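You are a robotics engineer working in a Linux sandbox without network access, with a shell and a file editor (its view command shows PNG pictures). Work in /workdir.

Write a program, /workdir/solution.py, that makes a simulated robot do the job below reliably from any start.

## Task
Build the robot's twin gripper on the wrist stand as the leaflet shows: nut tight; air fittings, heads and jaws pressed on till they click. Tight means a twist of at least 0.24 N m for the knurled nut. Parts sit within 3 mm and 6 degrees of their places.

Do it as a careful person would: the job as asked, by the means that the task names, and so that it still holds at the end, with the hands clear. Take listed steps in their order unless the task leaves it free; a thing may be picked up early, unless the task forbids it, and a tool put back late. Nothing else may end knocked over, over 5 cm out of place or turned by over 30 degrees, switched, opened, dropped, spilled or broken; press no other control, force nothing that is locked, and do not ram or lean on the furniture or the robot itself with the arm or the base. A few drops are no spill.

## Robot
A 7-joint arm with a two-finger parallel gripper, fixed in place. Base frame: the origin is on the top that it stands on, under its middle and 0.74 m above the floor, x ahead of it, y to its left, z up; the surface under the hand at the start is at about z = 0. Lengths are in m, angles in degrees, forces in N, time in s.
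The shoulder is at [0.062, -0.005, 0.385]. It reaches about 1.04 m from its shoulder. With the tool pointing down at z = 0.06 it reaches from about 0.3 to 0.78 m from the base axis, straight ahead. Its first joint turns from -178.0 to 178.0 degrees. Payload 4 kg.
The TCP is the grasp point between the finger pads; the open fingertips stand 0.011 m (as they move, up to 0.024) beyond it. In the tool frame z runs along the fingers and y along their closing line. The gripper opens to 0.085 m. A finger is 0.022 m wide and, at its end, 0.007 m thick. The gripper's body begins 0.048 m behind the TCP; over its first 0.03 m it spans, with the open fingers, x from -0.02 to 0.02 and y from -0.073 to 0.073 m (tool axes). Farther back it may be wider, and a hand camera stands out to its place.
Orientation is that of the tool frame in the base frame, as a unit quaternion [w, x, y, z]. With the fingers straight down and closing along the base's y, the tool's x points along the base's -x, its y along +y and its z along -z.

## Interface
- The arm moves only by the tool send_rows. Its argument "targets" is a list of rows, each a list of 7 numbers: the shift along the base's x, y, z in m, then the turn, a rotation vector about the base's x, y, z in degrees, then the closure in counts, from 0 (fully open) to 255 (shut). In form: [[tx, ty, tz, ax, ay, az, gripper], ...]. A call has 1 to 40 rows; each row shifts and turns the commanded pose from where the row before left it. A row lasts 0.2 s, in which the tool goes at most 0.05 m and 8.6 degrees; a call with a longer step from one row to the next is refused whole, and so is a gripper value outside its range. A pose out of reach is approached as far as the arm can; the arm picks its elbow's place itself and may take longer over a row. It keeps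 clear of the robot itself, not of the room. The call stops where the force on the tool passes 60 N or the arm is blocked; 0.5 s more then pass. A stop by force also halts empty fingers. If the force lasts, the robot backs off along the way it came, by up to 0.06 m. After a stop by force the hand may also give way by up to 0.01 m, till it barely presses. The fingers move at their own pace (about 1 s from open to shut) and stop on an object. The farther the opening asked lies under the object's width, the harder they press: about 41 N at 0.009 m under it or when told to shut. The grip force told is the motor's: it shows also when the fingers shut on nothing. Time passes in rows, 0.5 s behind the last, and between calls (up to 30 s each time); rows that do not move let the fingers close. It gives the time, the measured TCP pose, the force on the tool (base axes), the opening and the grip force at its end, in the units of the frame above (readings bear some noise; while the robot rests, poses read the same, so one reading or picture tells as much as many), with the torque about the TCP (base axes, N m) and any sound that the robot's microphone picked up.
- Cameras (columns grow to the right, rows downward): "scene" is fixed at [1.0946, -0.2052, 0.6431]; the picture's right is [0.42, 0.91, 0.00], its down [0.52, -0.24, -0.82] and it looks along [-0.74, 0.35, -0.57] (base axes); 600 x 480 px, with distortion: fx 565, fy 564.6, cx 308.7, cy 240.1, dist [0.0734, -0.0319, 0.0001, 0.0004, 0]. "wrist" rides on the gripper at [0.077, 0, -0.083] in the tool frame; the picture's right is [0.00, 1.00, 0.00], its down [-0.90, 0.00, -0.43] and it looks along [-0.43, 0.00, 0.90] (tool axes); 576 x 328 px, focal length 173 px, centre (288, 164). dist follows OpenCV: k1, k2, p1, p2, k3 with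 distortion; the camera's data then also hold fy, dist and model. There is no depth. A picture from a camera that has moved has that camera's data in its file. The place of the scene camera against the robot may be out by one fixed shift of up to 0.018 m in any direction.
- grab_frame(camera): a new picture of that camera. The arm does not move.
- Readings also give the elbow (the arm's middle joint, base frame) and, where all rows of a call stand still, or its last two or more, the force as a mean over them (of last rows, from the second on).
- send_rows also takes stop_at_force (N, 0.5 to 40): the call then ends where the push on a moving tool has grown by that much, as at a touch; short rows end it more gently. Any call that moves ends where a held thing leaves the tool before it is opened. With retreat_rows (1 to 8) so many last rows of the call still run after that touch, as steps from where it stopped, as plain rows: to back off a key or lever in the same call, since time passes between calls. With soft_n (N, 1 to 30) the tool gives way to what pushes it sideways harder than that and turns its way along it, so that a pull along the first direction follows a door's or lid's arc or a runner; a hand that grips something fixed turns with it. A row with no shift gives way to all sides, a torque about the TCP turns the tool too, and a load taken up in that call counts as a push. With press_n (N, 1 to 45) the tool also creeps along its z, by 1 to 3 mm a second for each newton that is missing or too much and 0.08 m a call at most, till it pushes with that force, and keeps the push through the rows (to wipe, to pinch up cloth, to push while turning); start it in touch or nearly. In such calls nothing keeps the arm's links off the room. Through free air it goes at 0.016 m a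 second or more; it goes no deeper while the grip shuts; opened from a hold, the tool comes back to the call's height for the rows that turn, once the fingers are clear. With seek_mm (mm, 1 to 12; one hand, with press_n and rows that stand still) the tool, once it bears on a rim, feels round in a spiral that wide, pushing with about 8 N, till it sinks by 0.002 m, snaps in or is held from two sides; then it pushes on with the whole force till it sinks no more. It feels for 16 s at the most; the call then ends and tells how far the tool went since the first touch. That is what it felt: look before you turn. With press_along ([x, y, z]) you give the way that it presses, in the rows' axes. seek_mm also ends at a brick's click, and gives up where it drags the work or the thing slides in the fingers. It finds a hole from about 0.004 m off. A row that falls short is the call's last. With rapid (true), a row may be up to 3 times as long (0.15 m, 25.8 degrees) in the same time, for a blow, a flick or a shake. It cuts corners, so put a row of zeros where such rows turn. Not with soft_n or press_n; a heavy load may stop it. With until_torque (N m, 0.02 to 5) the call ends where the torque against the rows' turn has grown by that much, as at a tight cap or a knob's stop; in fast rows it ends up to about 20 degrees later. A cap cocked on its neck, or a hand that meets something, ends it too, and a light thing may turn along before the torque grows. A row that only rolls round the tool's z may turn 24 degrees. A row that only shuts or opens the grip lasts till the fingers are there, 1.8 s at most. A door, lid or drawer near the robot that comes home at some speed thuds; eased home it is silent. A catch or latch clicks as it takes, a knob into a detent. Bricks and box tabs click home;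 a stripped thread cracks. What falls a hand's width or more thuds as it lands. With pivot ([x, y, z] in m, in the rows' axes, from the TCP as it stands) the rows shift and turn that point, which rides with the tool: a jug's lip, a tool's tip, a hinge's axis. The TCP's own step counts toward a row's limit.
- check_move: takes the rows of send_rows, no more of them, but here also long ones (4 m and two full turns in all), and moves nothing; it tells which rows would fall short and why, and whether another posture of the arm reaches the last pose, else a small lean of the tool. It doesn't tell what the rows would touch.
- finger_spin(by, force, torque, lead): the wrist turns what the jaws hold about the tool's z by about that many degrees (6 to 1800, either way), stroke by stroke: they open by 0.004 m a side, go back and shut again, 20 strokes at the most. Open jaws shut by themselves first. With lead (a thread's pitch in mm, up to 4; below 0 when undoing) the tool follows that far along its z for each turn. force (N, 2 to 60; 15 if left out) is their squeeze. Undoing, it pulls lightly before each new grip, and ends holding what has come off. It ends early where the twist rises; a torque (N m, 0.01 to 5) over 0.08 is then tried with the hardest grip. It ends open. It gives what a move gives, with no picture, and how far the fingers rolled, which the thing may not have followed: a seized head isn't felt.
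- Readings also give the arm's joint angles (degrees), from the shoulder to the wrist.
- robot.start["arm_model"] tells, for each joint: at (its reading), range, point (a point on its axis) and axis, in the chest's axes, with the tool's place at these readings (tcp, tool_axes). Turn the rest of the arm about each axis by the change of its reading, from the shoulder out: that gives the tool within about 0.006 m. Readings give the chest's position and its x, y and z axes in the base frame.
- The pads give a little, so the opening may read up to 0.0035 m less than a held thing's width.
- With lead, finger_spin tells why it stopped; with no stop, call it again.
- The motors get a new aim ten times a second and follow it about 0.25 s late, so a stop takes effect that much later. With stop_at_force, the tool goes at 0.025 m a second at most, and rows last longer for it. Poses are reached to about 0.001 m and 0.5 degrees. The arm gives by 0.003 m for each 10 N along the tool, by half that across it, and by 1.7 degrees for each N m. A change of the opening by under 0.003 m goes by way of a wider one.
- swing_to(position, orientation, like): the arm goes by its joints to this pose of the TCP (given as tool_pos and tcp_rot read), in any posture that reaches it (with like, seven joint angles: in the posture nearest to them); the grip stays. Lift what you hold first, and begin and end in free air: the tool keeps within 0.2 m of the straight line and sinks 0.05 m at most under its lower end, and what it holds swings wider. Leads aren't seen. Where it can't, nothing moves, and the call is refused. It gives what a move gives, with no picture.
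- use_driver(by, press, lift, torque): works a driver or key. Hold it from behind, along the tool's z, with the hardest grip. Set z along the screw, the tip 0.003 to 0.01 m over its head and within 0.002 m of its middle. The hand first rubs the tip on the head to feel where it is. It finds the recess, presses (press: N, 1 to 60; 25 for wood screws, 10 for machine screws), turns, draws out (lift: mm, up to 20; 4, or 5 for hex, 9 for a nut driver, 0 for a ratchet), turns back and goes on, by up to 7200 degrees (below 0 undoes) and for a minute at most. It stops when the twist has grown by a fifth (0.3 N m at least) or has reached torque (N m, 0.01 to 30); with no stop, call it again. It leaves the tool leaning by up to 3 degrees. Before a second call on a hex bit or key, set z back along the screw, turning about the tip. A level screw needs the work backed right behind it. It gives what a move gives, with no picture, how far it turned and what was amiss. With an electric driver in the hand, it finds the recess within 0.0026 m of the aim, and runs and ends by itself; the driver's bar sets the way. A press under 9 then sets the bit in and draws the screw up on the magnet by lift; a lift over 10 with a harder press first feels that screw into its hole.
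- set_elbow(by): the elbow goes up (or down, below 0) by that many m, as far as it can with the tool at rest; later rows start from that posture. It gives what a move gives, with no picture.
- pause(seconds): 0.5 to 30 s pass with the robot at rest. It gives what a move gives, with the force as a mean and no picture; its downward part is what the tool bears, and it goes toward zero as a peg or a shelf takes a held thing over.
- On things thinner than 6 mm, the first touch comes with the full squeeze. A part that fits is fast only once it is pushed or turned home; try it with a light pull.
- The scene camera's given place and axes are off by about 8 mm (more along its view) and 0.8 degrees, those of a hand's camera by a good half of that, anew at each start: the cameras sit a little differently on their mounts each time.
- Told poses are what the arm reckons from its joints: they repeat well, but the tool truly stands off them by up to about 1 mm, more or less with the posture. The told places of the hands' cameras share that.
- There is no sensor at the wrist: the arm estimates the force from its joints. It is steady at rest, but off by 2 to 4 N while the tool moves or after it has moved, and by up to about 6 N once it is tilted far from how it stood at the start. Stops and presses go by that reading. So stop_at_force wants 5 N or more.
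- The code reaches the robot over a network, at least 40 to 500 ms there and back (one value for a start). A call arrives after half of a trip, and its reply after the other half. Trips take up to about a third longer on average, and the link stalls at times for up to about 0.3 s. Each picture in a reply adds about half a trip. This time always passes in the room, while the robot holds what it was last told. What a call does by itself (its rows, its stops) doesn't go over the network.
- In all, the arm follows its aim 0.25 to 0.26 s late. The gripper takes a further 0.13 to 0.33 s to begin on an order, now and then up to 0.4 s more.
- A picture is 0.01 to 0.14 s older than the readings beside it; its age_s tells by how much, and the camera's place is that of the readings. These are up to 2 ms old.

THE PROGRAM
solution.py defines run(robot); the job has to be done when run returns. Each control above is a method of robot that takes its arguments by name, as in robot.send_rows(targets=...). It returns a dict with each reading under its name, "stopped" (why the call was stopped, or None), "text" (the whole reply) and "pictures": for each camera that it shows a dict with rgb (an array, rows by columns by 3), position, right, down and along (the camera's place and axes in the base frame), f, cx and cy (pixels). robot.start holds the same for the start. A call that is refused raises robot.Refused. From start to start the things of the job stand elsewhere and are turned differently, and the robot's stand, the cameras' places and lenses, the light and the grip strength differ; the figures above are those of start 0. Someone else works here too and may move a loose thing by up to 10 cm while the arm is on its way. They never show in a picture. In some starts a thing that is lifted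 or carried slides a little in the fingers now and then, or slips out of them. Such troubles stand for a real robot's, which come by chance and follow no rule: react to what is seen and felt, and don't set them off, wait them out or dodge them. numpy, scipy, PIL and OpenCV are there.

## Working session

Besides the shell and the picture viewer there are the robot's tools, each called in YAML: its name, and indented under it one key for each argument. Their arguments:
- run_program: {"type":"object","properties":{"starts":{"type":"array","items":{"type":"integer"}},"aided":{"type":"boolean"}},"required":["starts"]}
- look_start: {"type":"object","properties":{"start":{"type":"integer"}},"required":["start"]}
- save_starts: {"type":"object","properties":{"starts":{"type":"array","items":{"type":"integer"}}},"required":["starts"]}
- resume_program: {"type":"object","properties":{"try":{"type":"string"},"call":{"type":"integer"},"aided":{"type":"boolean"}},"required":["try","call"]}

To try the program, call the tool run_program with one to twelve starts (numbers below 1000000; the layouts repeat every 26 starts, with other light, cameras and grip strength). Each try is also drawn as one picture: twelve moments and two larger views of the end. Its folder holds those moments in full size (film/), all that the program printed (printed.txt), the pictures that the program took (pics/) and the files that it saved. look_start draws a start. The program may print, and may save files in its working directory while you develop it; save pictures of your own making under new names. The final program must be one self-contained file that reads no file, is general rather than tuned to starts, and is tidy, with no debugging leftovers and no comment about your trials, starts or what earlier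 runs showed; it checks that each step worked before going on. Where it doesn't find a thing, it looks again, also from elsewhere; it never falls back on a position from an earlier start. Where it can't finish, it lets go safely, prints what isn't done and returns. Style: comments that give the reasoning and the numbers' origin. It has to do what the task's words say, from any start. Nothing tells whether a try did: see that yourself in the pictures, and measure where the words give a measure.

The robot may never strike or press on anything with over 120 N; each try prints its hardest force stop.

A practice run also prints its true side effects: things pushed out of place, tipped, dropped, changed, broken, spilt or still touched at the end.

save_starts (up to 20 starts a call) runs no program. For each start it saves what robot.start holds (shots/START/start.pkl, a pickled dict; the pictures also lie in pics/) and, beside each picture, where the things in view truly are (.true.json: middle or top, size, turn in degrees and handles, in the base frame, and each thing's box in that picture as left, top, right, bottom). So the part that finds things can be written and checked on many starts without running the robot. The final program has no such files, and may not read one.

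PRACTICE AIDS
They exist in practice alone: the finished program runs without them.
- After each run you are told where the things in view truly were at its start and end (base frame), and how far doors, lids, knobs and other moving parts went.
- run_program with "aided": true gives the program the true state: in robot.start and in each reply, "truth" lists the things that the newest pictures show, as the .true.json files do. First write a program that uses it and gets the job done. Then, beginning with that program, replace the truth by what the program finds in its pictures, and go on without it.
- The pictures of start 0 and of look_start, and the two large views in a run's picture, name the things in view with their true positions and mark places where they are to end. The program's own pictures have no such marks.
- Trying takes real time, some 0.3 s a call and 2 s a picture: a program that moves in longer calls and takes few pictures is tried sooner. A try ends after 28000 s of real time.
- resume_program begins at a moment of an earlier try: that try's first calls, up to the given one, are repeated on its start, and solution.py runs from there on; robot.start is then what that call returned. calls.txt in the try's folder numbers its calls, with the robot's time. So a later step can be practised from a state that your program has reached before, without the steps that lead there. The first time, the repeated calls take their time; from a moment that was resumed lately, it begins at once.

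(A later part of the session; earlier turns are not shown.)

```bash
cd /workdir; cat src/t_full.py src/t_pull.py src/90_run.py summ.py; cat cfg.json; ls runs; df -h /workdir | tail -1
```

```text
import pickle, time, os, traceback, json
def run(robot):
    cfg=json.load(open('/workdir/cfg.json'))
    LOG=[]; st=dict(calls=0,t=0,truth=None); out=open('log.txt','w',buffering=1)
    np.set_printoptions(precision=1,suppress=True,linewidth=200)
    def say(*a): print(f"[{st['calls']} {st['t']:.0f}s]",*a,file=out)
    class R:
        start=robot.start; Refused=robot.Refused
        def __getattr__(s,name):
            def f(**k):
                r=getattr(robot,name)(**k); st['calls']+=1; st['t']=r.get('t',st['t'])
                if st['t']>cfg.get('cap',2500): raise KeyboardInterrupt
                if name=='grab_frame': st['truth']=r.get('truth')
                if r.get('stopped') or r.get('heard'): say('  *',name,{a:b for a,b in k.items() if a!='targets'},r.get('stopped'),r.get('heard'))
                return r
            return f
    def terr(part,pose=None):
        pose=part.pose if pose is None else pose
        ts=[t for t in st['truth'] or [] if t['name']==part.kind.name]
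        if not ts or pose is None: return None
        m=moved(pose,part.kind.shape.middle); t=min(ts,key=lambda t:norm(t['centre']-m)); p=part.kind.period
        return (m-t['centre'])*1000, (0 if p==15 else round(float((bearing(pose[:,0])-t['yaw']+p/2)%p-p/2),1))
    def save(name):
        W=s.world
        pickle.dump(dict(mount=W.camera.mount,poses=[t.pose for t in W.things],seated=[t.seated for t in W.things],done=[t.done for t in W.things],table=W.table_corners,wall=W.wall,closure=s.arm.closure,aim=s.arm.aim,calls=st['calls']),open(name,'wb'))
    global DEBUG
    def DEBUG(tag,*a):
        if not isinstance(tag,str): return
        arm=s.arm
        if tag=='step':
            save(f"ck_{st['calls']}.pkl"); say('STEP',a[0].kind.name,'cpu',round(time.process_time()))
            if a[0].kind.name==cfg.get('until'): raise KeyboardInterrupt
        elif tag=='confirm':
            part,was,plan=a; G=was@plan.hold.frame@plan.hold.tool
            say('confirm v%d'%(len(LOG)-1),part.kind.name,was[:3,3]*1000,'moved',None if part.pose is None else (part.pose-was)[:3,3]*1000,'err',terr(part),f'cost {plan.cost:.1f} lean {lean_of(G):.0f} spin {stance_of(G)[5]:.0f} seat {plan.to_seat} w{plan.hold.grip.width} off{plan.hold.grip.frame[0,3]*1000:.0f} pitch {plan.pitch}')
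        elif tag=='closed': say('closed',round(arm.opening*1000,1),a[1],'F',arm.force)
        elif tag=='grasped': say('grasped v%d'%(len(LOG)-1),a[1][2]*[1000,1000,1],round(a[1][3],2),'err',terr(a[0],arm.pose@s.in_hand)); arm_drop(a[0])
        elif tag=='held': say('held v%d'%(len(LOG)-1),a[1][2]*[1000,1000,1],round(a[1][3],2),'SLID' if s.in_hand is a[2][1] else '',a[2][2]*[1000,1000,1],round(a[2][3],2),'err',terr(a[0],arm.pose@s.in_hand))
        elif tag=='seat': say('seat v%d'%(len(LOG)-1),a[1]*[1000,1000,1000,1],round(a[2],2),'held err',terr(a[0]))
        elif tag in('push','pressed'): say(tag,(arm.pose-a[1])[:3,3]*1000,'aim',(arm.aim-a[1])[:3,3]*1000,'F',arm.force,arm.sounds,round(arm.opening*1000,1))
        elif tag=='height': say('height v%d'%(len(LOG)-1),a[1]*1000,round(a[2],2),'err',terr(a[0]))
        elif tag=='recovered': p=a[0].pose; say('recovered v%d'%(len(LOG)-1),a[0].kind.name,a[1],None if p is None else (p[:3,3]*1000,'up',p[2,:3].round(2).tolist(),'flat',a[0].kind.lies_flat(p),'err',terr(a[0])),'cpu',round(time.process_time()))
        elif tag=='text': say('text',a[0][:700].replace('\n',' | '))
        else: say(tag,*a)
    rng=np.random.default_rng(int(abs(robot.start['tool_pos'][0])*1e4+abs(robot.start['tool_pos'][1])*1e7)); dropped={}
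    def arm_drop(part):
        st['drop']=None
        if rng.random()<cfg.get('drop',0)/(1+3*dropped.get(part,0)): st['drop']=int(rng.integers(3,28)); dropped[part]=dropped.get(part,0)+1
    follow0=Arm.follow
    def follow(arm,poses,**g):
        n=st.get('drop')
        if n is None or not s.held or g: return follow0(arm,poses,**g)
        if len(poses)<=n+2: st['drop']=max(n-len(poses),0); return follow0(arm,poses,**g)
        st['drop']=None; path=[arm.aim]+poses[:min(n+3,40)]; c=int((FULL_OPENING-min(arm.opening+.012,.085))/OPENING_PER_COUNT)
        rows=[[*map(float,np.concatenate(step_between(a,b))),255 if i<len(path)-4 else c] for i,(a,b) in enumerate(zip(path,path[1:]))]
        arm.note(arm.robot.send_rows(targets=rows)); arm.aim=arm.pose; arm.closure=c
        say('FORCED DROP',s.held.kind.name,(arm.pose@s.in_hand)[:3,3]*1000); arm.text='left the tool'; return 'left the tool'
    Arm.follow=follow
    class F(Fitter):
        def tighten(self,nut):
            return True if cfg.get('notight') else Fitter.tighten(self,nut)
        def view(self):
            v=Fitter.view(self)
            LOG.append(dict(pic=last['pic'],pose=self.arm.pose,width=self.arm.opening,q=self.arm.joints,truth=st['truth'],call=st['calls'],poses=[t.pose for t in self.world.things],in_hand=self.in_hand if self.held else None,held=self.world.things.index(self.held) if self.held else None,mount=self.world.camera.mount))
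            return v
    last={}
    class R2(R):
        def grab_frame(s_,**k):
            r=R.__getattr__(s_,'grab_frame')(**k); last['pic']=r['pictures'][k['camera']]; return r
    import builtins
    global print
    print=lambda *a,**k: builtins.print(*a,**k) if 'file' in k else (say('PRINT',*a),builtins.print(*a))
    s=F(R2())
    try:
        if cfg.get('resume'):
            c=pickle.load(open(cfg['resume'],'rb')); W=s.world
            W.camera.mount=c['mount']; W.wall=c['wall']; W.widen_table(c['table']); s.arm.closure=c['closure']; s.arm.aim=c['aim']; st['calls']=c['calls']
            for t,p,q in zip(W.things,c['poses'],c['seated']): t.pose=p; t.seated=t.done=q
            s.assemble()
        else: s.survey(); s.assemble()
        say('DONE')
    except KeyboardInterrupt: say('UNTIL')
    except Exception as e: say('FAIL',traceback.format_exc()); builtins.print('FAIL',repr(e))
    finally:
        pickle.dump(LOG,open('log.pkl','wb')); save('world.pkl')
        builtins.print('calls',st['calls'],'t',round(st['t']),'cpu',round(time.process_time()),'seated',sum(p.done for p in s.world.parts))
import pickle, glob
def run(robot):
    s=Fitter(robot); W=s.world; arm=s.arm
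    np.set_printoptions(precision=1,suppress=True,linewidth=200)
    c=min((pickle.load(open(f,'rb')) for f in glob.glob('/workdir/runs/021_*/world.pkl')),key=lambda c:norm((c['aim']-arm.pose)[:3,3]))
    W.camera.mount=c['mount']; W.wall=c['wall']; W.widen_table(c['table']); arm.closure=c['closure']; arm.aim=c['aim']
    for t,p,q in zip(W.things,c['poses'],c['seated']): t.pose=p; t.seated=t.done=q
    def tr(name):
        r=robot.grab_frame(camera='wrist'); return [(t['name'][:3],[round(z*1000) for z in t['foot_top_z']],t['tilt']) for t in r['truth'] if t['name'] in name]
    for head,jaw in ((W.parts[7],BLACK_JAW),(W.parts[8],WHITE_JAW)):
        names=(head.kind.name,jaw.name)
        arm.set_opening(.085); room=s.room()
        tools=[shift(*head.pose[:2,3],.145+fingertip(.074))@POINTING_DOWN@turn('z',side-bearing(W.stand.pose[:,0])) for side in (0,180)]
        tool=min(tools,key=lambda t:abs(stance_of(t)[5]))
        s.travel(nudged(tool,UP*.05),UP); arm.move([tool],.004); arm.sounds=''
        arm.set_opening(0.071); print(head.kind.name,'closed',round(arm.opening*1000,1),arm.sounds,arm.force,tr(names))
        for k in range(1,7):
            arm.sounds=''; arm.follow([nudged(tool,UP*k*.001)]*2); print('  up',k,round((arm.pose-tool)[2,3]*1000,1),'F',arm.force,arm.sounds,tr(names) if k%2==0 else '')
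        for k in (3,1,0,-1,-2,-4):
            arm.sounds=''; arm.follow([nudged(tool,UP*k*.001)]*2); print('  dn',k,round((arm.pose-tool)[2,3]*1000,1),'F',arm.force,arm.sounds)
        arm.sounds=''; arm.set_opening(.085); s.back_off(); print('  open',arm.sounds,tr(names))
def run(robot):
    fitter = Fitter(robot)
    try:
        fitter.survey()
        fitter.assemble()
    except (Trouble, Stuck, robot.Refused) as reason:
        print(f"Giving up: {reason}.")
    with contextlib.suppress(Trouble, robot.Refused):
        fitter.withdraw()
    left = [part.kind.name for part in fitter.world.parts if not part.done]
    print(f"Not fitted: {', '.join(left)}." if left else "The twin gripper is built.")
import sys,re,glob,numpy as np,collections
G=collections.defaultdict(list); S=collections.defaultdict(list); Hh=collections.defaultdict(list); HH=collections.defaultdict(list)
def nums(s): return [float(x) for x in re.findall(r'-?\d+\.?\d*(?:e-?\d+)?',s)]
for d in sorted(sum([glob.glob(f'runs/{a}*') for a in sys.argv[1:]],[])):
    try: lines=open(d+'/log.txt').read().split('\n')
    except: continue
    name='';ev=[];pushes=0
    for l in lines:
        b=l[l.find(']')+2:]; t=l[1:l.find(']')]
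        if m:=re.match(r'confirm v\d+ ([a-z ]+?) \[',b): name=m[1]
        sh=name.replace('gripper ','').replace('vee ','')
        if m:=re.match(r'grasped v(\d+) \[(.*?)\] ([\d.]+) err (.*)',b):
            e=nums(m[4])[:3] or [0,0,0]; G[name].append((float(m[3]),np.hypot(*e[:2]),abs(nums(m[2])[1])))
            if np.hypot(*e[:2])>2 or float(m[3])<.45: ev.append(f'grasped v{m[1]} {sh} sh{m[3]} e{e}')
        if m:=re.match(r'held v(\d+) \[(.*?)\] ([\d.]+) (SLID)? ?\[(.*?)\] ([\d.]+) err (.*)',b):
            e=nums(m[7])[:3] or [0,0,0]; HH[name].append((float(m[3]),np.hypot(*e[:2]),abs(e[2])))
            if m[4] or np.hypot(*e[:2])>2 or abs(e[2])>2.5: ev.append(f'held v{m[1]} {sh} {m[4] or ""} {nums(m[5])} {m[3]}/{m[6]} e{e}')
        if m:=re.match(r'seat v(\d+) \[(.*?)\] ([\d.]+)',b):
            S[name].append(float(m[3])); pushes=0
            if float(m[3])<.55 or np.hypot(*nums(m[2])[:2])>2: ev.append(f'seat v{m[1]} {sh} {nums(m[2])} {m[3]}')
        if m:=re.match(r'height v(\d+) \[(.*?)\] ([\d.]+)',b): Hh[name].append(float(m[3]))
        if b.startswith('push'):
            pushes+=1
            if pushes==5 and 'nut' not in name or pushes==7: ev.append(f'[{t}] hard {sh}')
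        if b.startswith('pressed'): ev.append(f'[{t}] pressed {sh} {nums(b)[2]}')
        if 'pop' in b and '*' in b: ev.append(f'[{t}] POP {sh}')
        if '*' in b and 'stopped' in b and 'as much as was asked' not in b and 'left the tool' not in b: ev.append(f'[{t}] {b[:150]}')
        if b.startswith(('PRINT T','FAIL','UNTIL','PRINT G')) and 'slipped' not in b: ev.append(f'[{t}] '+b.replace('PRINT Trying again: the ','')[:60])
        if 'left the tool' in b or b.startswith('FORCED'): ev.append(f'[{t}] DROP {sh}')
        if m:=re.match(r'recovered v(\d+) ([a-z ]+?) (\d) (.*) cpu',b):
            n=nums(m[4].replace('np.float64','')); ev.append(f'rec v{m[1]} #{m[3]} '+(f'{np.round(n[:3]).astype(int).tolist()} up{n[5]} {"" if "True" in m[4] else "TILT"} e{n[6:9]}' if n else 'None'))
    print(d[5:],'|','; '.join(ev))
for k in G: print(f'{k:20} grasp share min {min(x[0] for x in G[k]):.2f} med {np.median([x[0] for x in G[k]]):.2f} err {np.median([x[1] for x in G[k]]):.1f} | held min {min(x[0] for x in HH[k]):.2f} err {np.median([x[1] for x in HH[k]]):.1f} | seat {min(S[k] or [0]):.2f} | height min {min(Hh[k] or [0]):.2f} med {np.median(Hh[k] or [0]):.2f}')
{"cap":2000}
002_start1
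004_start3
005_start13
006_start13
007_start13
008_start39
008_start65
009_start13
010_start0
011_start0
011_start1
012_start0
013_start104
013_start105
013_start106
013_start107
013_start108
013_start109
013_start110
013_start111
013_start112
013_start113
013_start114
013_start116
014_start130
014_start131
015_start132
015_start133
015_start134
015_start135
015_start136
015_start137
015_start138
015_start139
015_start140
015_start141
015_start142
015_start143
016_start144
016_start145
016_start146
016_start147
017_start144
018_start144
019_start137
020_start148
020_start149
020_start150
020_start151
020_start152
020_start153
020_start154
020_start155
021_start156
021_start157
021_start158
021_start159
021_start160
021_start161
021_start162
021_start163
021_start164
021_start165
021_start166
021_start167
022_start158
/dev/vda        252G  4.0G   78G   5% /
```

```bash
cd /workdir; for n in 156 158 160 162 165 166 167; do echo == $n; grep -n -E "STEP|pop|snap|push|pressed" runs/021_start$n/log.txt | awk '/STEP blue/{f=1} f' | grep -v "^.*\* send_rows" | cut -c1-140; done | head -330
```

```text
== 156
87:[218 606s] STEP blue gripper head cpu 113
93:[232 629s] push [-0.1  0.8 12.2] aim [ 0.  0. 13.] F [-1.2  0.3 -1.8]  42.1
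94:[233 631s] push [ 0.3 -0.3  3.1] aim [0. 0. 3.] F [ 0.4  0.2 -2.7]  42.1
96:[234 633s] push [ 0.5 -0.8  0.1] aim [ 0.  0. -4.] F [ 1.2 -3.   7.2] snap 42.1
98:[237 636s] STEP orange gripper head cpu 114
104:[253 663s] push [ 0.5 -0.  13.7] aim [ 0.  0. 13.] F [ 0.7  0.2 -2.1]  42.1
105:[254 665s] push [ 0.  -0.6  3.2] aim [0. 0. 3.] F [ 0.4  1.5 -2.9]  42.1
107:[255 667s] push [ 0.2 -0.5 -0.3] aim [ 0.  0. -4.] F [-2.6 -2.4  5.7] snap 42.1
109:[258 670s] STEP black vee jaw cpu 115
115:[274 694s] push [-0.   0.1 14.6] aim [ 0.  0. 15.] F [-0.7  1.3 -1.3]  28.1
116:[275 696s] push [ 0.3 -0.2  3.3] aim [0. 0. 3.] F [-1.1  0.5  0.4]  28.1
118:[276 698s] push [ 0.5 -0.4  1.1] aim [ 0.  0. -4.] F [-2.5 -0.2 12.3] snap, pop 28.1
119:[283 712s] pressed [ 1.  -0.1 -0.3] aim [ 0.  0. -6.] F [-1.7 -1.7 13.8] snap, pop 0.0
120:[285 714s] STEP black vee jaw cpu 116
126:[298 736s] push [-0.7 -0.3 14.7] aim [ 0.  0. 15.] F [-0.4  0.3 -1. ]  28.1
127:[299 739s] push [-0.2 -0.3  2.5] aim [0. 0. 3.] F [-1.2  1.  -0.7]  28.1
129:[300 740s] push [-0.1 -0.1  1. ] aim [ 0.  0. -4.] F [-3.  -1.1 11.8] snap, snap 28.1
131:[303 744s] STEP white vee jaw cpu 116
137:[317 766s] push [ 0.  -0.2 15.4] aim [ 0.  0. 15.] F [-0.2  0.9  0. ]  28.1
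138:[318 768s] push [-0.2 -0.5  3.2] aim [0. 0. 3.] F [0.8 0.8 1.6]  28.1
140:[319 770s] push [ 0.2 -0.9  0.8] aim [ 0.  0. -4.] F [-1.1  0.8  8.5] snap 28.1
142:[322 773s] STEP white vee jaw cpu 117
148:[335 792s] push [ 0.3 -0.5 15.2] aim [ 0.  0. 15.] F [-0.6  0.8  0.8]  28.1
149:[336 794s] push [ 0.4 -0.1  3.3] aim [0. 0. 3.] F [0.2 0.1 0.6]  28.1
151:[337 796s] push [0.3 0.  0.6] aim [ 0.  0. -4.] F [-3.8 -0.4  9.4] snap 28.1
153:[346 811s] pressed [ 0.5  0.2 -0.4] aim [ 0.  0. -6.] F [-2.2 -1.2 14.8] snap 0.0
154:[354 824s] pressed [-0.   0.1 -0.3] aim [ 0.  0. -6.] F [-3.8  1.2 11.1] snap 0.0
155:[360 836s] pressed [-0.1  0.5  0.1] aim [ 0.  0. -6.] F [-2.4  0.  15.5] snap 49.9
156:[366 846s] pressed [0.2 0.5 0.4] aim [ 0.  0. -6.] F [-3.   0.4 11.8] snap 49.5
== 158
99:[279 730s] STEP blue gripper head cpu 75
105:[293 756s] push [-0.3 -0.4 13.2] aim [ 0.  0. 13.] F [ 0.   0.6 -1.4]  41.9
106:[294 758s] push [-0.1 -0.3  2.7] aim [0. 0. 3.] F [ 1.3  1.2 -3.5]  41.9
108:[295 760s] push [-0.2  0.   0.7] aim [ 0.  0. -4.] F [-0.8  1.  11.1] snap 41.9
110:[298 763s] STEP orange gripper head cpu 76
116:[314 795s] push [-0.7 -0.  13.2] aim [ 0.  0. 13.] F [ 1.5  1.9 -2.1]  41.9
117:[315 797s] push [ 0.  -0.6  2.7] aim [0. 0. 3.] F [ 0.4  1.  -3. ]  41.9
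119:[316 799s] push [ 0.4 -0.5 -0.1] aim [ 0.  0. -4.] F [ 2.3 -1.3  6.4] snap 41.9
121:[319 803s] STEP black vee jaw cpu 77
127:[336 833s] push [ 0.3  0.5 15.4] aim [ 0.  0. 15.] F [-0.7 -0.3 -1.9]  28.1
128:[337 836s] push [0.  0.1 3. ] aim [0. 0. 3.] F [ 1.9  1.5 -2.8]  28.1
130:[338 838s] push [-0.2 -0.1  1.6] aim [ 0.  0. -4.] F [-1.5  0.1 13.8] snap 28.1
132:[344 845s] STEP black vee jaw cpu 77
138:[356 864s] push [ 0.6 -0.3 14.9] aim [ 0.  0. 15.] F [ 1.2  1.3 -1. ]  28.1
139:[357 867s] push [-0.   0.4  2.9] aim [0. 0. 3.] F [-0.5  0.7 -0.3]  28.1
141:[358 869s] push [-0.   0.5  0.3] aim [ 0.  0. -4.] F [-2.4 -0.6  9. ] snap, pop 28.1
142:[365 884s] pressed [ 0.7  1.3 -0.3] aim [ 0.  0. -6.] F [-0.3  0.4 16.3] snap, pop 0.0
143:[367 887s] STEP white vee jaw cpu 78
149:[380 908s] push [-0.   0.1 14.4] aim [ 0.  0. 15.] F [ 0.4  1.2 -1. ]  28.1
150:[381 911s] push [0.1 0.1 2.6] aim [0. 0. 3.] F [ 1.3  1.1 -1.5]  28.1
152:[382 913s] push [-0.1  0.2  0.9] aim [ 0.  0. -4.] F [-1.6 -0.8 11.8] snap 28.1
154:[385 916s] STEP white vee jaw cpu 78
160:[399 942s] push [-0.2  0.1 14.7] aim [ 0.  0. 15.] F [ 0.8  0.8 -0.8]  28.1
161:[400 945s] push [-0.   0.4  2.6] aim [0. 0. 3.] F [-0.5  2.2  1. ]  28.1
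163:[401 947s] push [-0.   0.5  0.2] aim [ 0.  0. -4.] F [-0.9 -1.5  8.6] snap 28.1
165:[411 964s] pressed [-0.2  0.5 -0.4] aim [ 0.  0. -6.] F [-0.6 -1.1 17.3] snap 0.0
166:[419 980s] pressed [ 0.5  0.6 -0.1] aim [ 0.  0. -6.] F [-1.4 -1.  10.6] snap 0.0
167:[425 992s] pressed [0.3 0.2 0.2] aim [ 0.  0. -6.] F [ 1.2 -0.1 16.1] snap 50.5
168:[431 1004s] pressed [0.1 0.4 0.4] aim [ 0.  0. -6.] F [-0.5 -0.1 12.6] snap 50.5
== 160
81:[199 599s] STEP blue gripper head cpu 57
87:[215 628s] push [ 0.4  0.8 13. ] aim [ 0.  0. 13.] F [ 0.2  0.2 -1.6]  42.0
88:[216 631s] push [-0.1  0.   3. ] aim [0. 0. 3.] F [-0.2 -2.7 -0.1]  42.0
90:[217 633s] push [-0.4 -0.5  0.5] aim [ 0.  0. -4.] F [-1.3 -1.7 12.6] snap 42.0
92:[220 637s] STEP orange gripper head cpu 58
98:[239 679s] push [ 0.4 -0.1  2.5] aim [0.  0.  2.5] F [-1.5  0.  -2.9] snap 64.0
110:[293 780s] push [-0.2  0.2 12.6] aim [ 0.  0. 13.] F [ 0.   0.7 -1.5]  42.0
111:[294 783s] push [-0.4  0.   2.9] aim [0. 0. 3.] F [ 1.  -2.  -1.8]  42.0
113:[295 785s] push [ 0.2 -0.6 -0.1] aim [ 0.  0. -4.] F [-1.7 -1.4  7.7] snap 42.0
115:[298 788s] STEP black vee jaw cpu 65
121:[312 818s] push [-0.1  0.1 14.4] aim [ 0.  0. 15.] F [0.7 1.1 1. ]  27.9
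122:[313 820s] push [0.3 0.4 3. ] aim [0. 0. 3.] F [-0.6  0.9  0.2]  27.9
124:[314 822s] push [-0.4  0.3  1.8] aim [ 0.  0. -4.] F [-3.   0.8 14.2] snap 27.9
126:[317 827s] STEP black vee jaw cpu 65
132:[329 850s] push [ 0.3 -0.2 15.1] aim [ 0.  0. 15.] F [0.1 0.8 0.4]  27.9
133:[330 852s] push [ 0.4 -0.2  3.2] aim [0. 0. 3.] F [0.4 0.7 0.3]  27.9
135:[331 854s] push [0.5 0.3 0.9] aim [ 0.  0. -4.] F [-2.1  0.5 14.2] snap 27.9
137:[334 859s] STEP white vee jaw cpu 66
143:[350 890s] push [-0.2  0.2 15.5] aim [ 0.  0. 15.] F [0.6 1.  1.1]  27.9
144:[351 892s] push [ 0.1 -0.   3.2] aim [0. 0. 3.] F [0.1 0.6 1.6]  27.9
146:[352 894s] push [0.1 0.5 0.3] aim [ 0.  0. -4.] F [-2.2  0.7 10.4] snap 27.9
148:[355 898s] STEP white vee jaw cpu 66
154:[371 932s] push [ 0.1 -0.1 15.2] aim [ 0.  0. 15.] F [ 1.  -0.2  0.4]  18.0
155:[372 935s] push [-0.3 -0.4  3.3] aim [0. 0. 3.] F [ 0.1 -0.1  1.5]  18.0
157:[373 937s] push [-0.2 -0.3  0.3] aim [ 0.  0. -4.] F [-3.8  0.1 10.9] snap 18.0
160:[383 957s] pressed [ 1.1  0.1 -0.1] aim [ 0.  0. -6.] F [-1.8  1.6 11.9] snappop 0.0
161:[390 972s] pressed [ 0.3 -0.1 -0.2] aim [ 0.  0. -6.] F [-2.   0.6 14. ] snappop 0.0
162:[397 986s] pressed [0.5 0.  0.1] aim [ 0.  0. -6.] F [-3.5  0.9 11.5] snappop 0.0
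163:[403 1000s] pressed [0.3 0.5 0.2] aim [ 0.  0. -6.] F [-2.5  1.5 16.4] snappop 50.4
164:[409 1013s] pressed [ 0.8 -0.4  0.4] aim [ 0.  0. -6.] F [-3.2  1.4 13.4] snappop 49.9
== 162
82:[169 513s] STEP blue gripper head cpu 42
88:[182 538s] push [ 0.8 -0.1 12.8] aim [ 0.  0. 13.] F [ 0.8  0.3 -4. ]  41.9
89:[183 540s] push [-0.5  0.3  2.6] aim [0. 0. 3.] F [ 0.   0.2 -2.5]  41.9
91:[184 542s] push [-0.2  0.   0.2] aim [ 0.  0. -4.] F [-3.  -0.4  8.7] snap 41.9
93:[187 546s] STEP orange gripper head cpu 43
99:[201 571s] push [-0.1  0.1 12.8] aim [ 0.  0. 13.] F [-0.3 -0.3 -2.8]  41.9
100:[202 573s] push [-0.1 -0.1  2.5] aim [0. 0. 3.] F [ 0.2 -0.8 -3. ]  41.9
102:[203 575s] push [-0.4 -0.9 -0.4] aim [ 0.  0. -4.] F [-2.  -1.8  6.2] snap 41.9
104:[207 580s] STEP black vee jaw cpu 43
110:[219 603s] push [-0.5  0.  14.4] aim [ 0.  0. 15.] F [ 0.  -0.3 -1.7]  28.0
111:[220 605s] push [0.  0.  2.6] aim [0. 0. 3.] F [ 1.  -0.1 -1.4]  28.0
113:[221 607s] push [ 0.1 -0.1  0.6] aim [ 0.  0. -4.] F [-3.   0.2 13.5] snap 28.0
115:[224 611s] STEP black vee jaw cpu 44
121:[236 633s] push [ 0.3 -0.1 14.3] aim [ 0.  0. 15.] F [ 0.9 -0.3 -0.4]  28.0
122:[237 636s] push [0.3 0.1 3.1] aim [0. 0. 3.] F [-0.4  0.3 -0.8]  28.0
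124:[238 638s] push [0.4 0.4 0.8] aim [ 0.  0. -4.] F [-1.9  0.6 10.2] snap 28.0
126:[241 642s] STEP white vee jaw cpu 44
132:[258 671s] push [-0.3 -0.1 15. ] aim [ 0.  0. 15.] F [-0.6 -0.6 -0.5]  28.0
133:[259 673s] push [0.  0.4 3.4] aim [0. 0. 3.] F [ 0.  -0.5  0.2]  28.0
135:[260 675s] push [-0.3 -0.1 -0.1] aim [ 0.  0. -4.] F [-2.   0.1  9.2] snap, pop 28.0
136:[271 696s] pressed [ 1.  -0.2 -0.3] aim [ 0.  0. -6.] F [-1.3 -0.3 12.9] snap, pop 0.0
137:[276 702s] STEP white vee jaw cpu 45
143:[289 726s] push [ 0.5  0.1 14.2] aim [ 0.  0. 15.] F [ 0.1 -0.9  0.2]  17.9
144:[290 728s] push [ 0.3 -0.   3. ] aim [0. 0. 3.] F [ 0.  -0.4 -0.7]  17.9
146:[291 730s] push [ 0.6  0.8 -0.4] aim [ 0.  0. -4.] F [-2.7  2.1  9.3] snap 17.9
148:[300 746s] pressed [ 0.3  0.2 -0.5] aim [ 0.  0. -6.] F [-0.2 -0.2 14.1] snap 0.0
149:[307 760s] pressed [ 0.5 -0.3 -0.5] aim [ 0.  0. -6.] F [-3.8  1.4 11.4] snap 0.0
150:[313 774s] pressed [0.8 0.2 0.1] aim [ 0.  0. -6.] F [-0.8  0.9 15.8] snap 50.4
151:[319 785s] pressed [ 0.5 -0.3  0.1] aim [ 0.  0. -6.] F [-1.9  1.2  9.9] snap 49.9
== 165
82:[194 569s] STEP blue gripper head cpu 42
88:[208 594s] push [-0.5 -0.  12.1] aim [ 0.  0. 13.] F [ 1.  -1.  -2.5]  42.0
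89:[209 596s] push [-0.2 -0.6  3. ] aim [0. 0. 3.] F [ 2.2  0.1 -1.8]  42.0
91:[210 598s] push [ 0.3 -0.5  0.5] aim [ 0.  0. -4.] F [-0.2 -3.5  7.8] snap 42.0
93:[213 602s] STEP orange gripper head cpu 44
99:[229 631s] push [-0.8 -0.6 12.2] aim [ 0.  0. 13.] F [ 1.3  0.  -1.9]  42.0
100:[230 633s] push [-0.5 -0.6  2.2] aim [0. 0. 3.] F [ 0.4 -0.3 -2.4]  42.0
102:[231 635s] push [-0.4 -0.7 -0.1] aim [ 0.  0. -4.] F [ 0.2 -3.8 10.3] snap 42.0
104:[234 639s] STEP black vee jaw cpu 45
110:[246 661s] push [-0.2 -0.4 13.8] aim [ 0.  0. 15.] F [1.  0.5 0.1]  28.1
111:[247 664s] push [-0.2  0.   2.1] aim [0. 0. 3.] F [ 0.5 -1.1  0.1]  28.1
113:[248 666s] push [-0.1  0.1  0.8] aim [ 0.  0. -4.] F [-0.9 -3.9  8.9] snap 28.1
115:[251 669s] STEP black vee jaw cpu 45
121:[267 696s] push [ 0.1  0.4 14.6] aim [ 0.  0. 15.] F [ 0.5 -0.9 -1.1]  28.1
122:[268 699s] push [-0.   0.5  2.9] aim [0. 0. 3.] F [ 1.4 -0.8  0.3]  28.1
124:[269 701s] push [0.4 0.5 1.4] aim [ 0.  0. -4.] F [ 0.4 -4.9  9. ] snap 28.1
126:[272 705s] STEP white vee jaw cpu 46
132:[286 730s] push [-1.1  0.2 14.7] aim [ 0.  0. 15.] F [ 0.7 -0.6  1. ]  28.1
133:[287 733s] push [-0.1  0.2  2.7] aim [0. 0. 3.] F [ 2.3 -0.4  1.8]  28.1
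135:[288 735s] push [-0.4  0.5  0.1] aim [ 0.  0. -4.] F [ 1.2 -0.6  9.9] snap, pop 28.1
136:[296 752s] pressed [-0.5  0.8 -0.7] aim [ 0.  0. -6.] F [ 0.3 -0.7 11.3] snap, pop 0.0
137:[298 755s] STEP white vee jaw cpu 46
143:[310 777s] push [-0.4 -0.  14.8] aim [ 0.  0. 15.] F [ 0.8 -0.4  1. ]  18.0
144:[311 779s] push [-0.2 -0.2  3.1] aim [0. 0. 3.] F [1.3 0.8 0.3]  18.0
146:[312 781s] push [0.3 0.1 1.3] aim [ 0.  0. -4.] F [-0.9 -2.5 11.8] snap 18.0
148:[320 796s] pressed [-0.3 -0.  -0.5] aim [ 0.  0. -6.] F [ 0.  -3.8 10.1] snap 0.0
149:[327 810s] pressed [-0.5  0.7 -0.6] aim [ 0.  0. -6.] F [-0.2 -3.7 15.2] snap 0.0
150:[333 823s] pressed [0.1 0.2 0.1] aim [ 0.  0. -6.] F [-0.6 -3.7 11.9] snap 49.9
151:[339 834s] pressed [ 0.3  0.7 -0.3] aim [ 0.  0. -6.] F [ 0.3 -3.  12.9] snap 50.5
== 166
74:[159 487s] STEP blue gripper head cpu 43
80:[172 511s] push [-0.3  0.2 12.3] aim [ 0.  0. 13.] F [-0.6 -1.5 -2.9]  41.8
81:[173 514s] push [-0.   0.3  2.4] aim [0. 0. 3.] F [-0.6 -1.4 -2.6]  41.8
83:[174 515s] push [0.5 0.4 0.1] aim [ 0.  0. -4.] F [-2.4 -1.1  4.1] snap 41.8
85:[177 519s] STEP orange gripper head cpu 44
91:[188 539s] push [-0.9  0.1 13.1] aim [ 0.  0. 13.] F [-0.7 -1.5 -3.1]  41.8
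92:[189 541s] push [-0.6  0.2  2.4] aim [0. 0. 3.] F [-0.8  0.1 -2.6]  41.8
94:[190 543s] push [-0.3  0.4 -0. ] aim [ 0.  0. -4.] F [-3.2 -1.3  6.3] snap 41.8
96:[193 546s] STEP black vee jaw cpu 45
102:[207 575s] push [-0.3  0.4 14.8] aim [ 0.  0. 15.] F [-0.4  0.4 -1.1]  18.0
103:[208 578s] push [0.1 0.4 8.1] aim [0. 0. 3.] F [-3.  -1.2  7.9]  18.0
104:[209 580s] push [ 0.1 -0.3  9.8] aim [ 0.   0.  10.1] F [-1.   0.3 -2.7]  18.0
105:[210 582s] push [-0.4 -0.2  1.9] aim [0. 0. 3.] F [-2.5 -0.9  0.1]  18.0
107:[211 584s] push [-0.4 -0.1 -0.5] aim [ 0.  0. -4.] F [-4.4 -1.5  7.3] snap, pop 18.0
108:[217 595s] pressed [ 0.8  0.4 -0.5] aim [ 0.  0. -6.] F [-2.   0.9  7.4] snap, pop 0.0
109:[219 599s] STEP black vee jaw cpu 50
115:[235 625s] push [ 0.2 -0.2 14.6] aim [ 0.  0. 15.] F [-1.9  1.  -0.2]  27.9
116:[236 628s] push [0.2 0.4 3.1] aim [0. 0. 3.] F [-1.3  0.4 -1.1]  27.9
118:[237 630s] push [-0.4  0.3  0.7] aim [ 0.  0. -4.] F [-5.9  0.   5.7] snap, snap 27.9
120:[240 634s] STEP white vee jaw cpu 51
126:[256 664s] push [ 0.1  0.1 15.3] aim [ 0.  0. 15.] F [0.8 0.4 0.7]  18.0
127:[257 666s] push [ 0.2 -0.3  3.3] aim [0. 0. 3.] F [-0.9  0.4  0.7]  18.0
129:[258 668s] push [-0.   0.4  0.8] aim [ 0.  0. -4.] F [-3.  -0.3  9.4] snap 18.0
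131:[261 672s] STEP white vee jaw cpu 54
137:[274 696s] push [-0.1  0.4 15.1] aim [ 0.  0. 15.] F [-2.7 -1.1  0.1]  27.9
139:[275 698s] push [ 0.3 -0.4  8. ] aim [0.  0.  8.1] F [-1.3 -0.7  1.3]  27.9
140:[276 700s] push [ 0.1  0.8 10.2] aim [ 0.  0. 10.] F [0.1 1.5 0. ]  27.9
141:[277 702s] push [-0.4 -0.1  2.4] aim [0. 0. 3.] F [-2.2 -0.1  0.1]  27.9
143:[278 704s] push [-0.2 -0.4 -0.7] aim [ 0.  0. -4.] F [-5.7 -1.   6.9] snap, pop 27.9
144:[285 719s] pressed [ 0.3  0.3 -0.4] aim [ 0.  0. -6.] F [-3.5  0.   9.3] snap, pop 0.0
145:[292 732s] pressed [ 0.5  0.3 -0.4] aim [ 0.  0. -6.] F [-5.1 -1.4  9.4] snap, pop 0.0
146:[299 746s] pressed [ 0.2  0.6 -0.5] aim [ 0.  0. -6.] F [-3.7 -2.5 12.3] snap, pop 0.0
147:[305 759s] pressed [0.5 0.3 0.4] aim [ 0.  0. -6.] F [-5.2 -1.9  9.4] snap, pop 49.6
148:[311 770s] pressed [ 0.7 -0.1 -0.3] aim [ 0.  0. -6.] F [-2.9 -1.3 12.9] snap, pop 49.6
== 167
132:[247 598s] STEP blue gripper head cpu 46
138:[263 621s] push [ 0.4 -0.3 13.5] aim [ 0.  0. 13.] F [-0.4  1.5 -0.8]  41.9
139:[264 623s] push [-0.2 -0.5  2.8] aim [0. 0. 3.] F [-1.4  1.9  0.6]  41.9
141:[265 625s] push [ 0.  -0.5  0. ] aim [ 0.  0. -4.] F [-3.8 -0.4 13.7] snap 41.9
143:[271 631s] STEP orange gripper head cpu 47
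149:[285 652s] push [ 0.5 -0.2 13.4] aim [ 0.  0. 13.] F [-0.4  0.9 -1.5]  41.9
150:[286 654s] push [ 0.3 -0.4  3.2] aim [0. 0. 3.] F [-0.8  1.3 -1.5]  41.9
152:[287 656s] push [ 0.4 -0.7 -0. ] aim [ 0.  0. -4.] F [-3.8 -0.8 10.7] snap 41.9
154:[290 659s] STEP black vee jaw cpu 48
160:[302 679s] push [ 0.1  0.3 14.2] aim [ 0.  0. 15.] F [0.2 1.3 0.5]  28.1
161:[303 681s] push [-0.  -0.6  3.3] aim [0. 0. 3.] F [-0.6 -0.7  2.6]  28.1
163:[304 683s] push [ 0.1 -0.3  0.1] aim [ 0.  0. -4.] F [-1.6 -2.1 14.4] snap, pop 28.1
164:[311 697s] pressed [ 0.8  0.1 -0.5] aim [ 0.  0. -6.] F [-3.4 -0.5 18.3] snap, pop 0.0
165:[313 700s] STEP black vee jaw cpu 49
171:[328 723s] push [ 0.1  0.2 15.5] aim [ 0.  0. 15.] F [-0.4  2.2  1.7]  28.1
172:[329 725s] push [ 0.1 -0.1  3. ] aim [0. 0. 3.] F [0.1 1.4 0.5]  28.1
174:[330 727s] push [0.2 0.2 0.9] aim [ 0.  0. -4.] F [-1.5  0.1 12.3] snap 28.1
176:[333 731s] STEP white vee jaw cpu 49
182:[345 748s] push [ 0.2  0.4 14.7] aim [ 0.  0. 15.] F [-0.7  0.4  2.2]  28.1
183:[346 751s] push [0.1 0.3 3. ] aim [0. 0. 3.] F [-0.6 -0.2  2.2]  28.1
185:[347 752s] push [-0.  -0.1  1.1] aim [ 0.  0. -4.] F [-2.8 -1.2 14.5] snap 28.1
187:[350 755s] STEP white vee jaw cpu 50
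193:[365 778s] push [ 0.5 -0.3 14.9] aim [ 0.  0. 15.] F [-0.4 -0.7  2. ]  28.1
194:[366 780s] push [ 0.3 -0.2  2.9] aim [0. 0. 3.] F [0.1 0.  3.5]  28.1
196:[367 782s] push [ 0.3 -0.3  0.9] aim [ 0.  0. -4.] F [-2.1 -1.6 14.8] snap 28.1
198:[377 799s] pressed [-0.1  0.5 -0.7] aim [ 0.  0. -6.] F [-2.5  1.  18.5] snap 0.0
199:[385 813s] pressed [ 0.1  0.8 -0.7] aim [ 0.  0. -6.] F [-2.1  1.  12.3] snap 0.0
200:[391 825s] pressed [-0.4  0.2 -0.1] aim [ 0.  0. -6.] F [-3.5  0.2 19.3] snap 50.5
201:[397 835s] pressed [0.3 0.5 0.1] aim [ 0.  0. -6.] F [-3.6  0.6 15.7] snap 50.2
```

```bash
cd /workdir; cat runs/022_start158/printed.txt; ls runs/022_start158 runs/021_start158 | head -60
```

```text
blue gripper head closed 73.9  [ 1.1  3.5 -0.8] [('blu', [72, 127], 0), ('bla', [116, 160], 0), ('bla', [116, 160], 0)]
  up 1 -0.2 F [ 1.6  4.  -4.2]  
  up 2 0.2 F [ 0.8  1.9 -6.3]  [('blu', [72, 128], 0), ('bla', [116, 160], 0), ('bla', [116, 161], 0)]
  up 3 0.3 F [ 0.8  1.5 -7. ]  
  up 4 1.6 F [ 0.8  1.5 -7. ]  [('blu', [73, 129], 0), ('bla', [117, 162], 0), ('bla', [118, 162], 0)]
  up 5 3.0 F [ 1.5  1.6 -6.5]  
  up 6 4.1 F [ 1.4  1.5 -6.8]  [('blu', [76, 131], 0), ('bla', [120, 164], 0), ('bla', [120, 165], 1)]
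  dn 3 1.4 F [ 1.   1.1 -4.3] 
  dn 1 1.0 F [1.5 0.4 1.5] 
  dn 0 -0.3 F [-0.2  3.5 -1. ] 
  dn -1 -0.3 F [0.2 5.2 2.1] 
  dn -2 -1.0 F [0.7 3.1 3.5] 
  dn -4 -2.3 F [1.2 3.8 3.5] 
  open  [('blu', [72, 127], 0), ('bla', [116, 160], 0), ('bla', [116, 160], 0)]
orange gripper head closed 73.9  [1.  1.  0.6] [('ora', [72, 127], 0), ('whi', [116, 160], 0), ('whi', [116, 160], 0)]
  up 1 0.4 F [ 2.   2.6 -2.8]  
  up 2 0.7 F [ 1.1  1.9 -4.6] pop [('ora', [72, 128], 1), ('whi', [116, 160], 1), ('whi', [117, 161], 1)]
  up 3 2.1 F [ 0.1  1.2 -3.4]  
  up 4 2.7 F [-0.6  0.5 -4.8]  [('ora', [74, 130], 1), ('whi', [118, 162], 0), ('whi', [119, 163], 1)]
  up 5 3.7 F [-0.6  1.3 -4.7]  
  up 6 4.6 F [-0.6  0.6 -5. ]  [('ora', [76, 132], 1), ('whi', [120, 164], 0), ('whi', [120, 165], 1)]
  dn 3 1.9 F [ 1.1  1.  -4.2] 
  dn 1 1.6 F [0.8 0.8 1.1] 
  dn 0 1.1 F [0.8 0.3 3.7] 
  dn -1 0.2 F [0.3 1.9 2.8] 
  dn -2 -0.1 F [0.4 0.4 4.8] 
  dn -4 -2.0 F [ 0.6 -0.7  5.9] 
  open  [('ora', [72, 127], 0), ('whi', [116, 160], 0), ('whi', [116, 160], 0)]
runs/021_start158:
calls.txt
ck_101.pkl
ck_198.pkl
ck_214.pkl
ck_240.pkl
ck_262.pkl
ck_279.pkl
ck_298.pkl
ck_319.pkl
ck_344.pkl
ck_367.pkl
ck_385.pkl
ck_53.pkl
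ck_68.pkl
film
film.png
log.pkl
log.txt
pics
printed.txt
solution.py
world.pkl

runs/022_start158:
calls.txt
film
film.png
pics
printed.txt
solution.py
```

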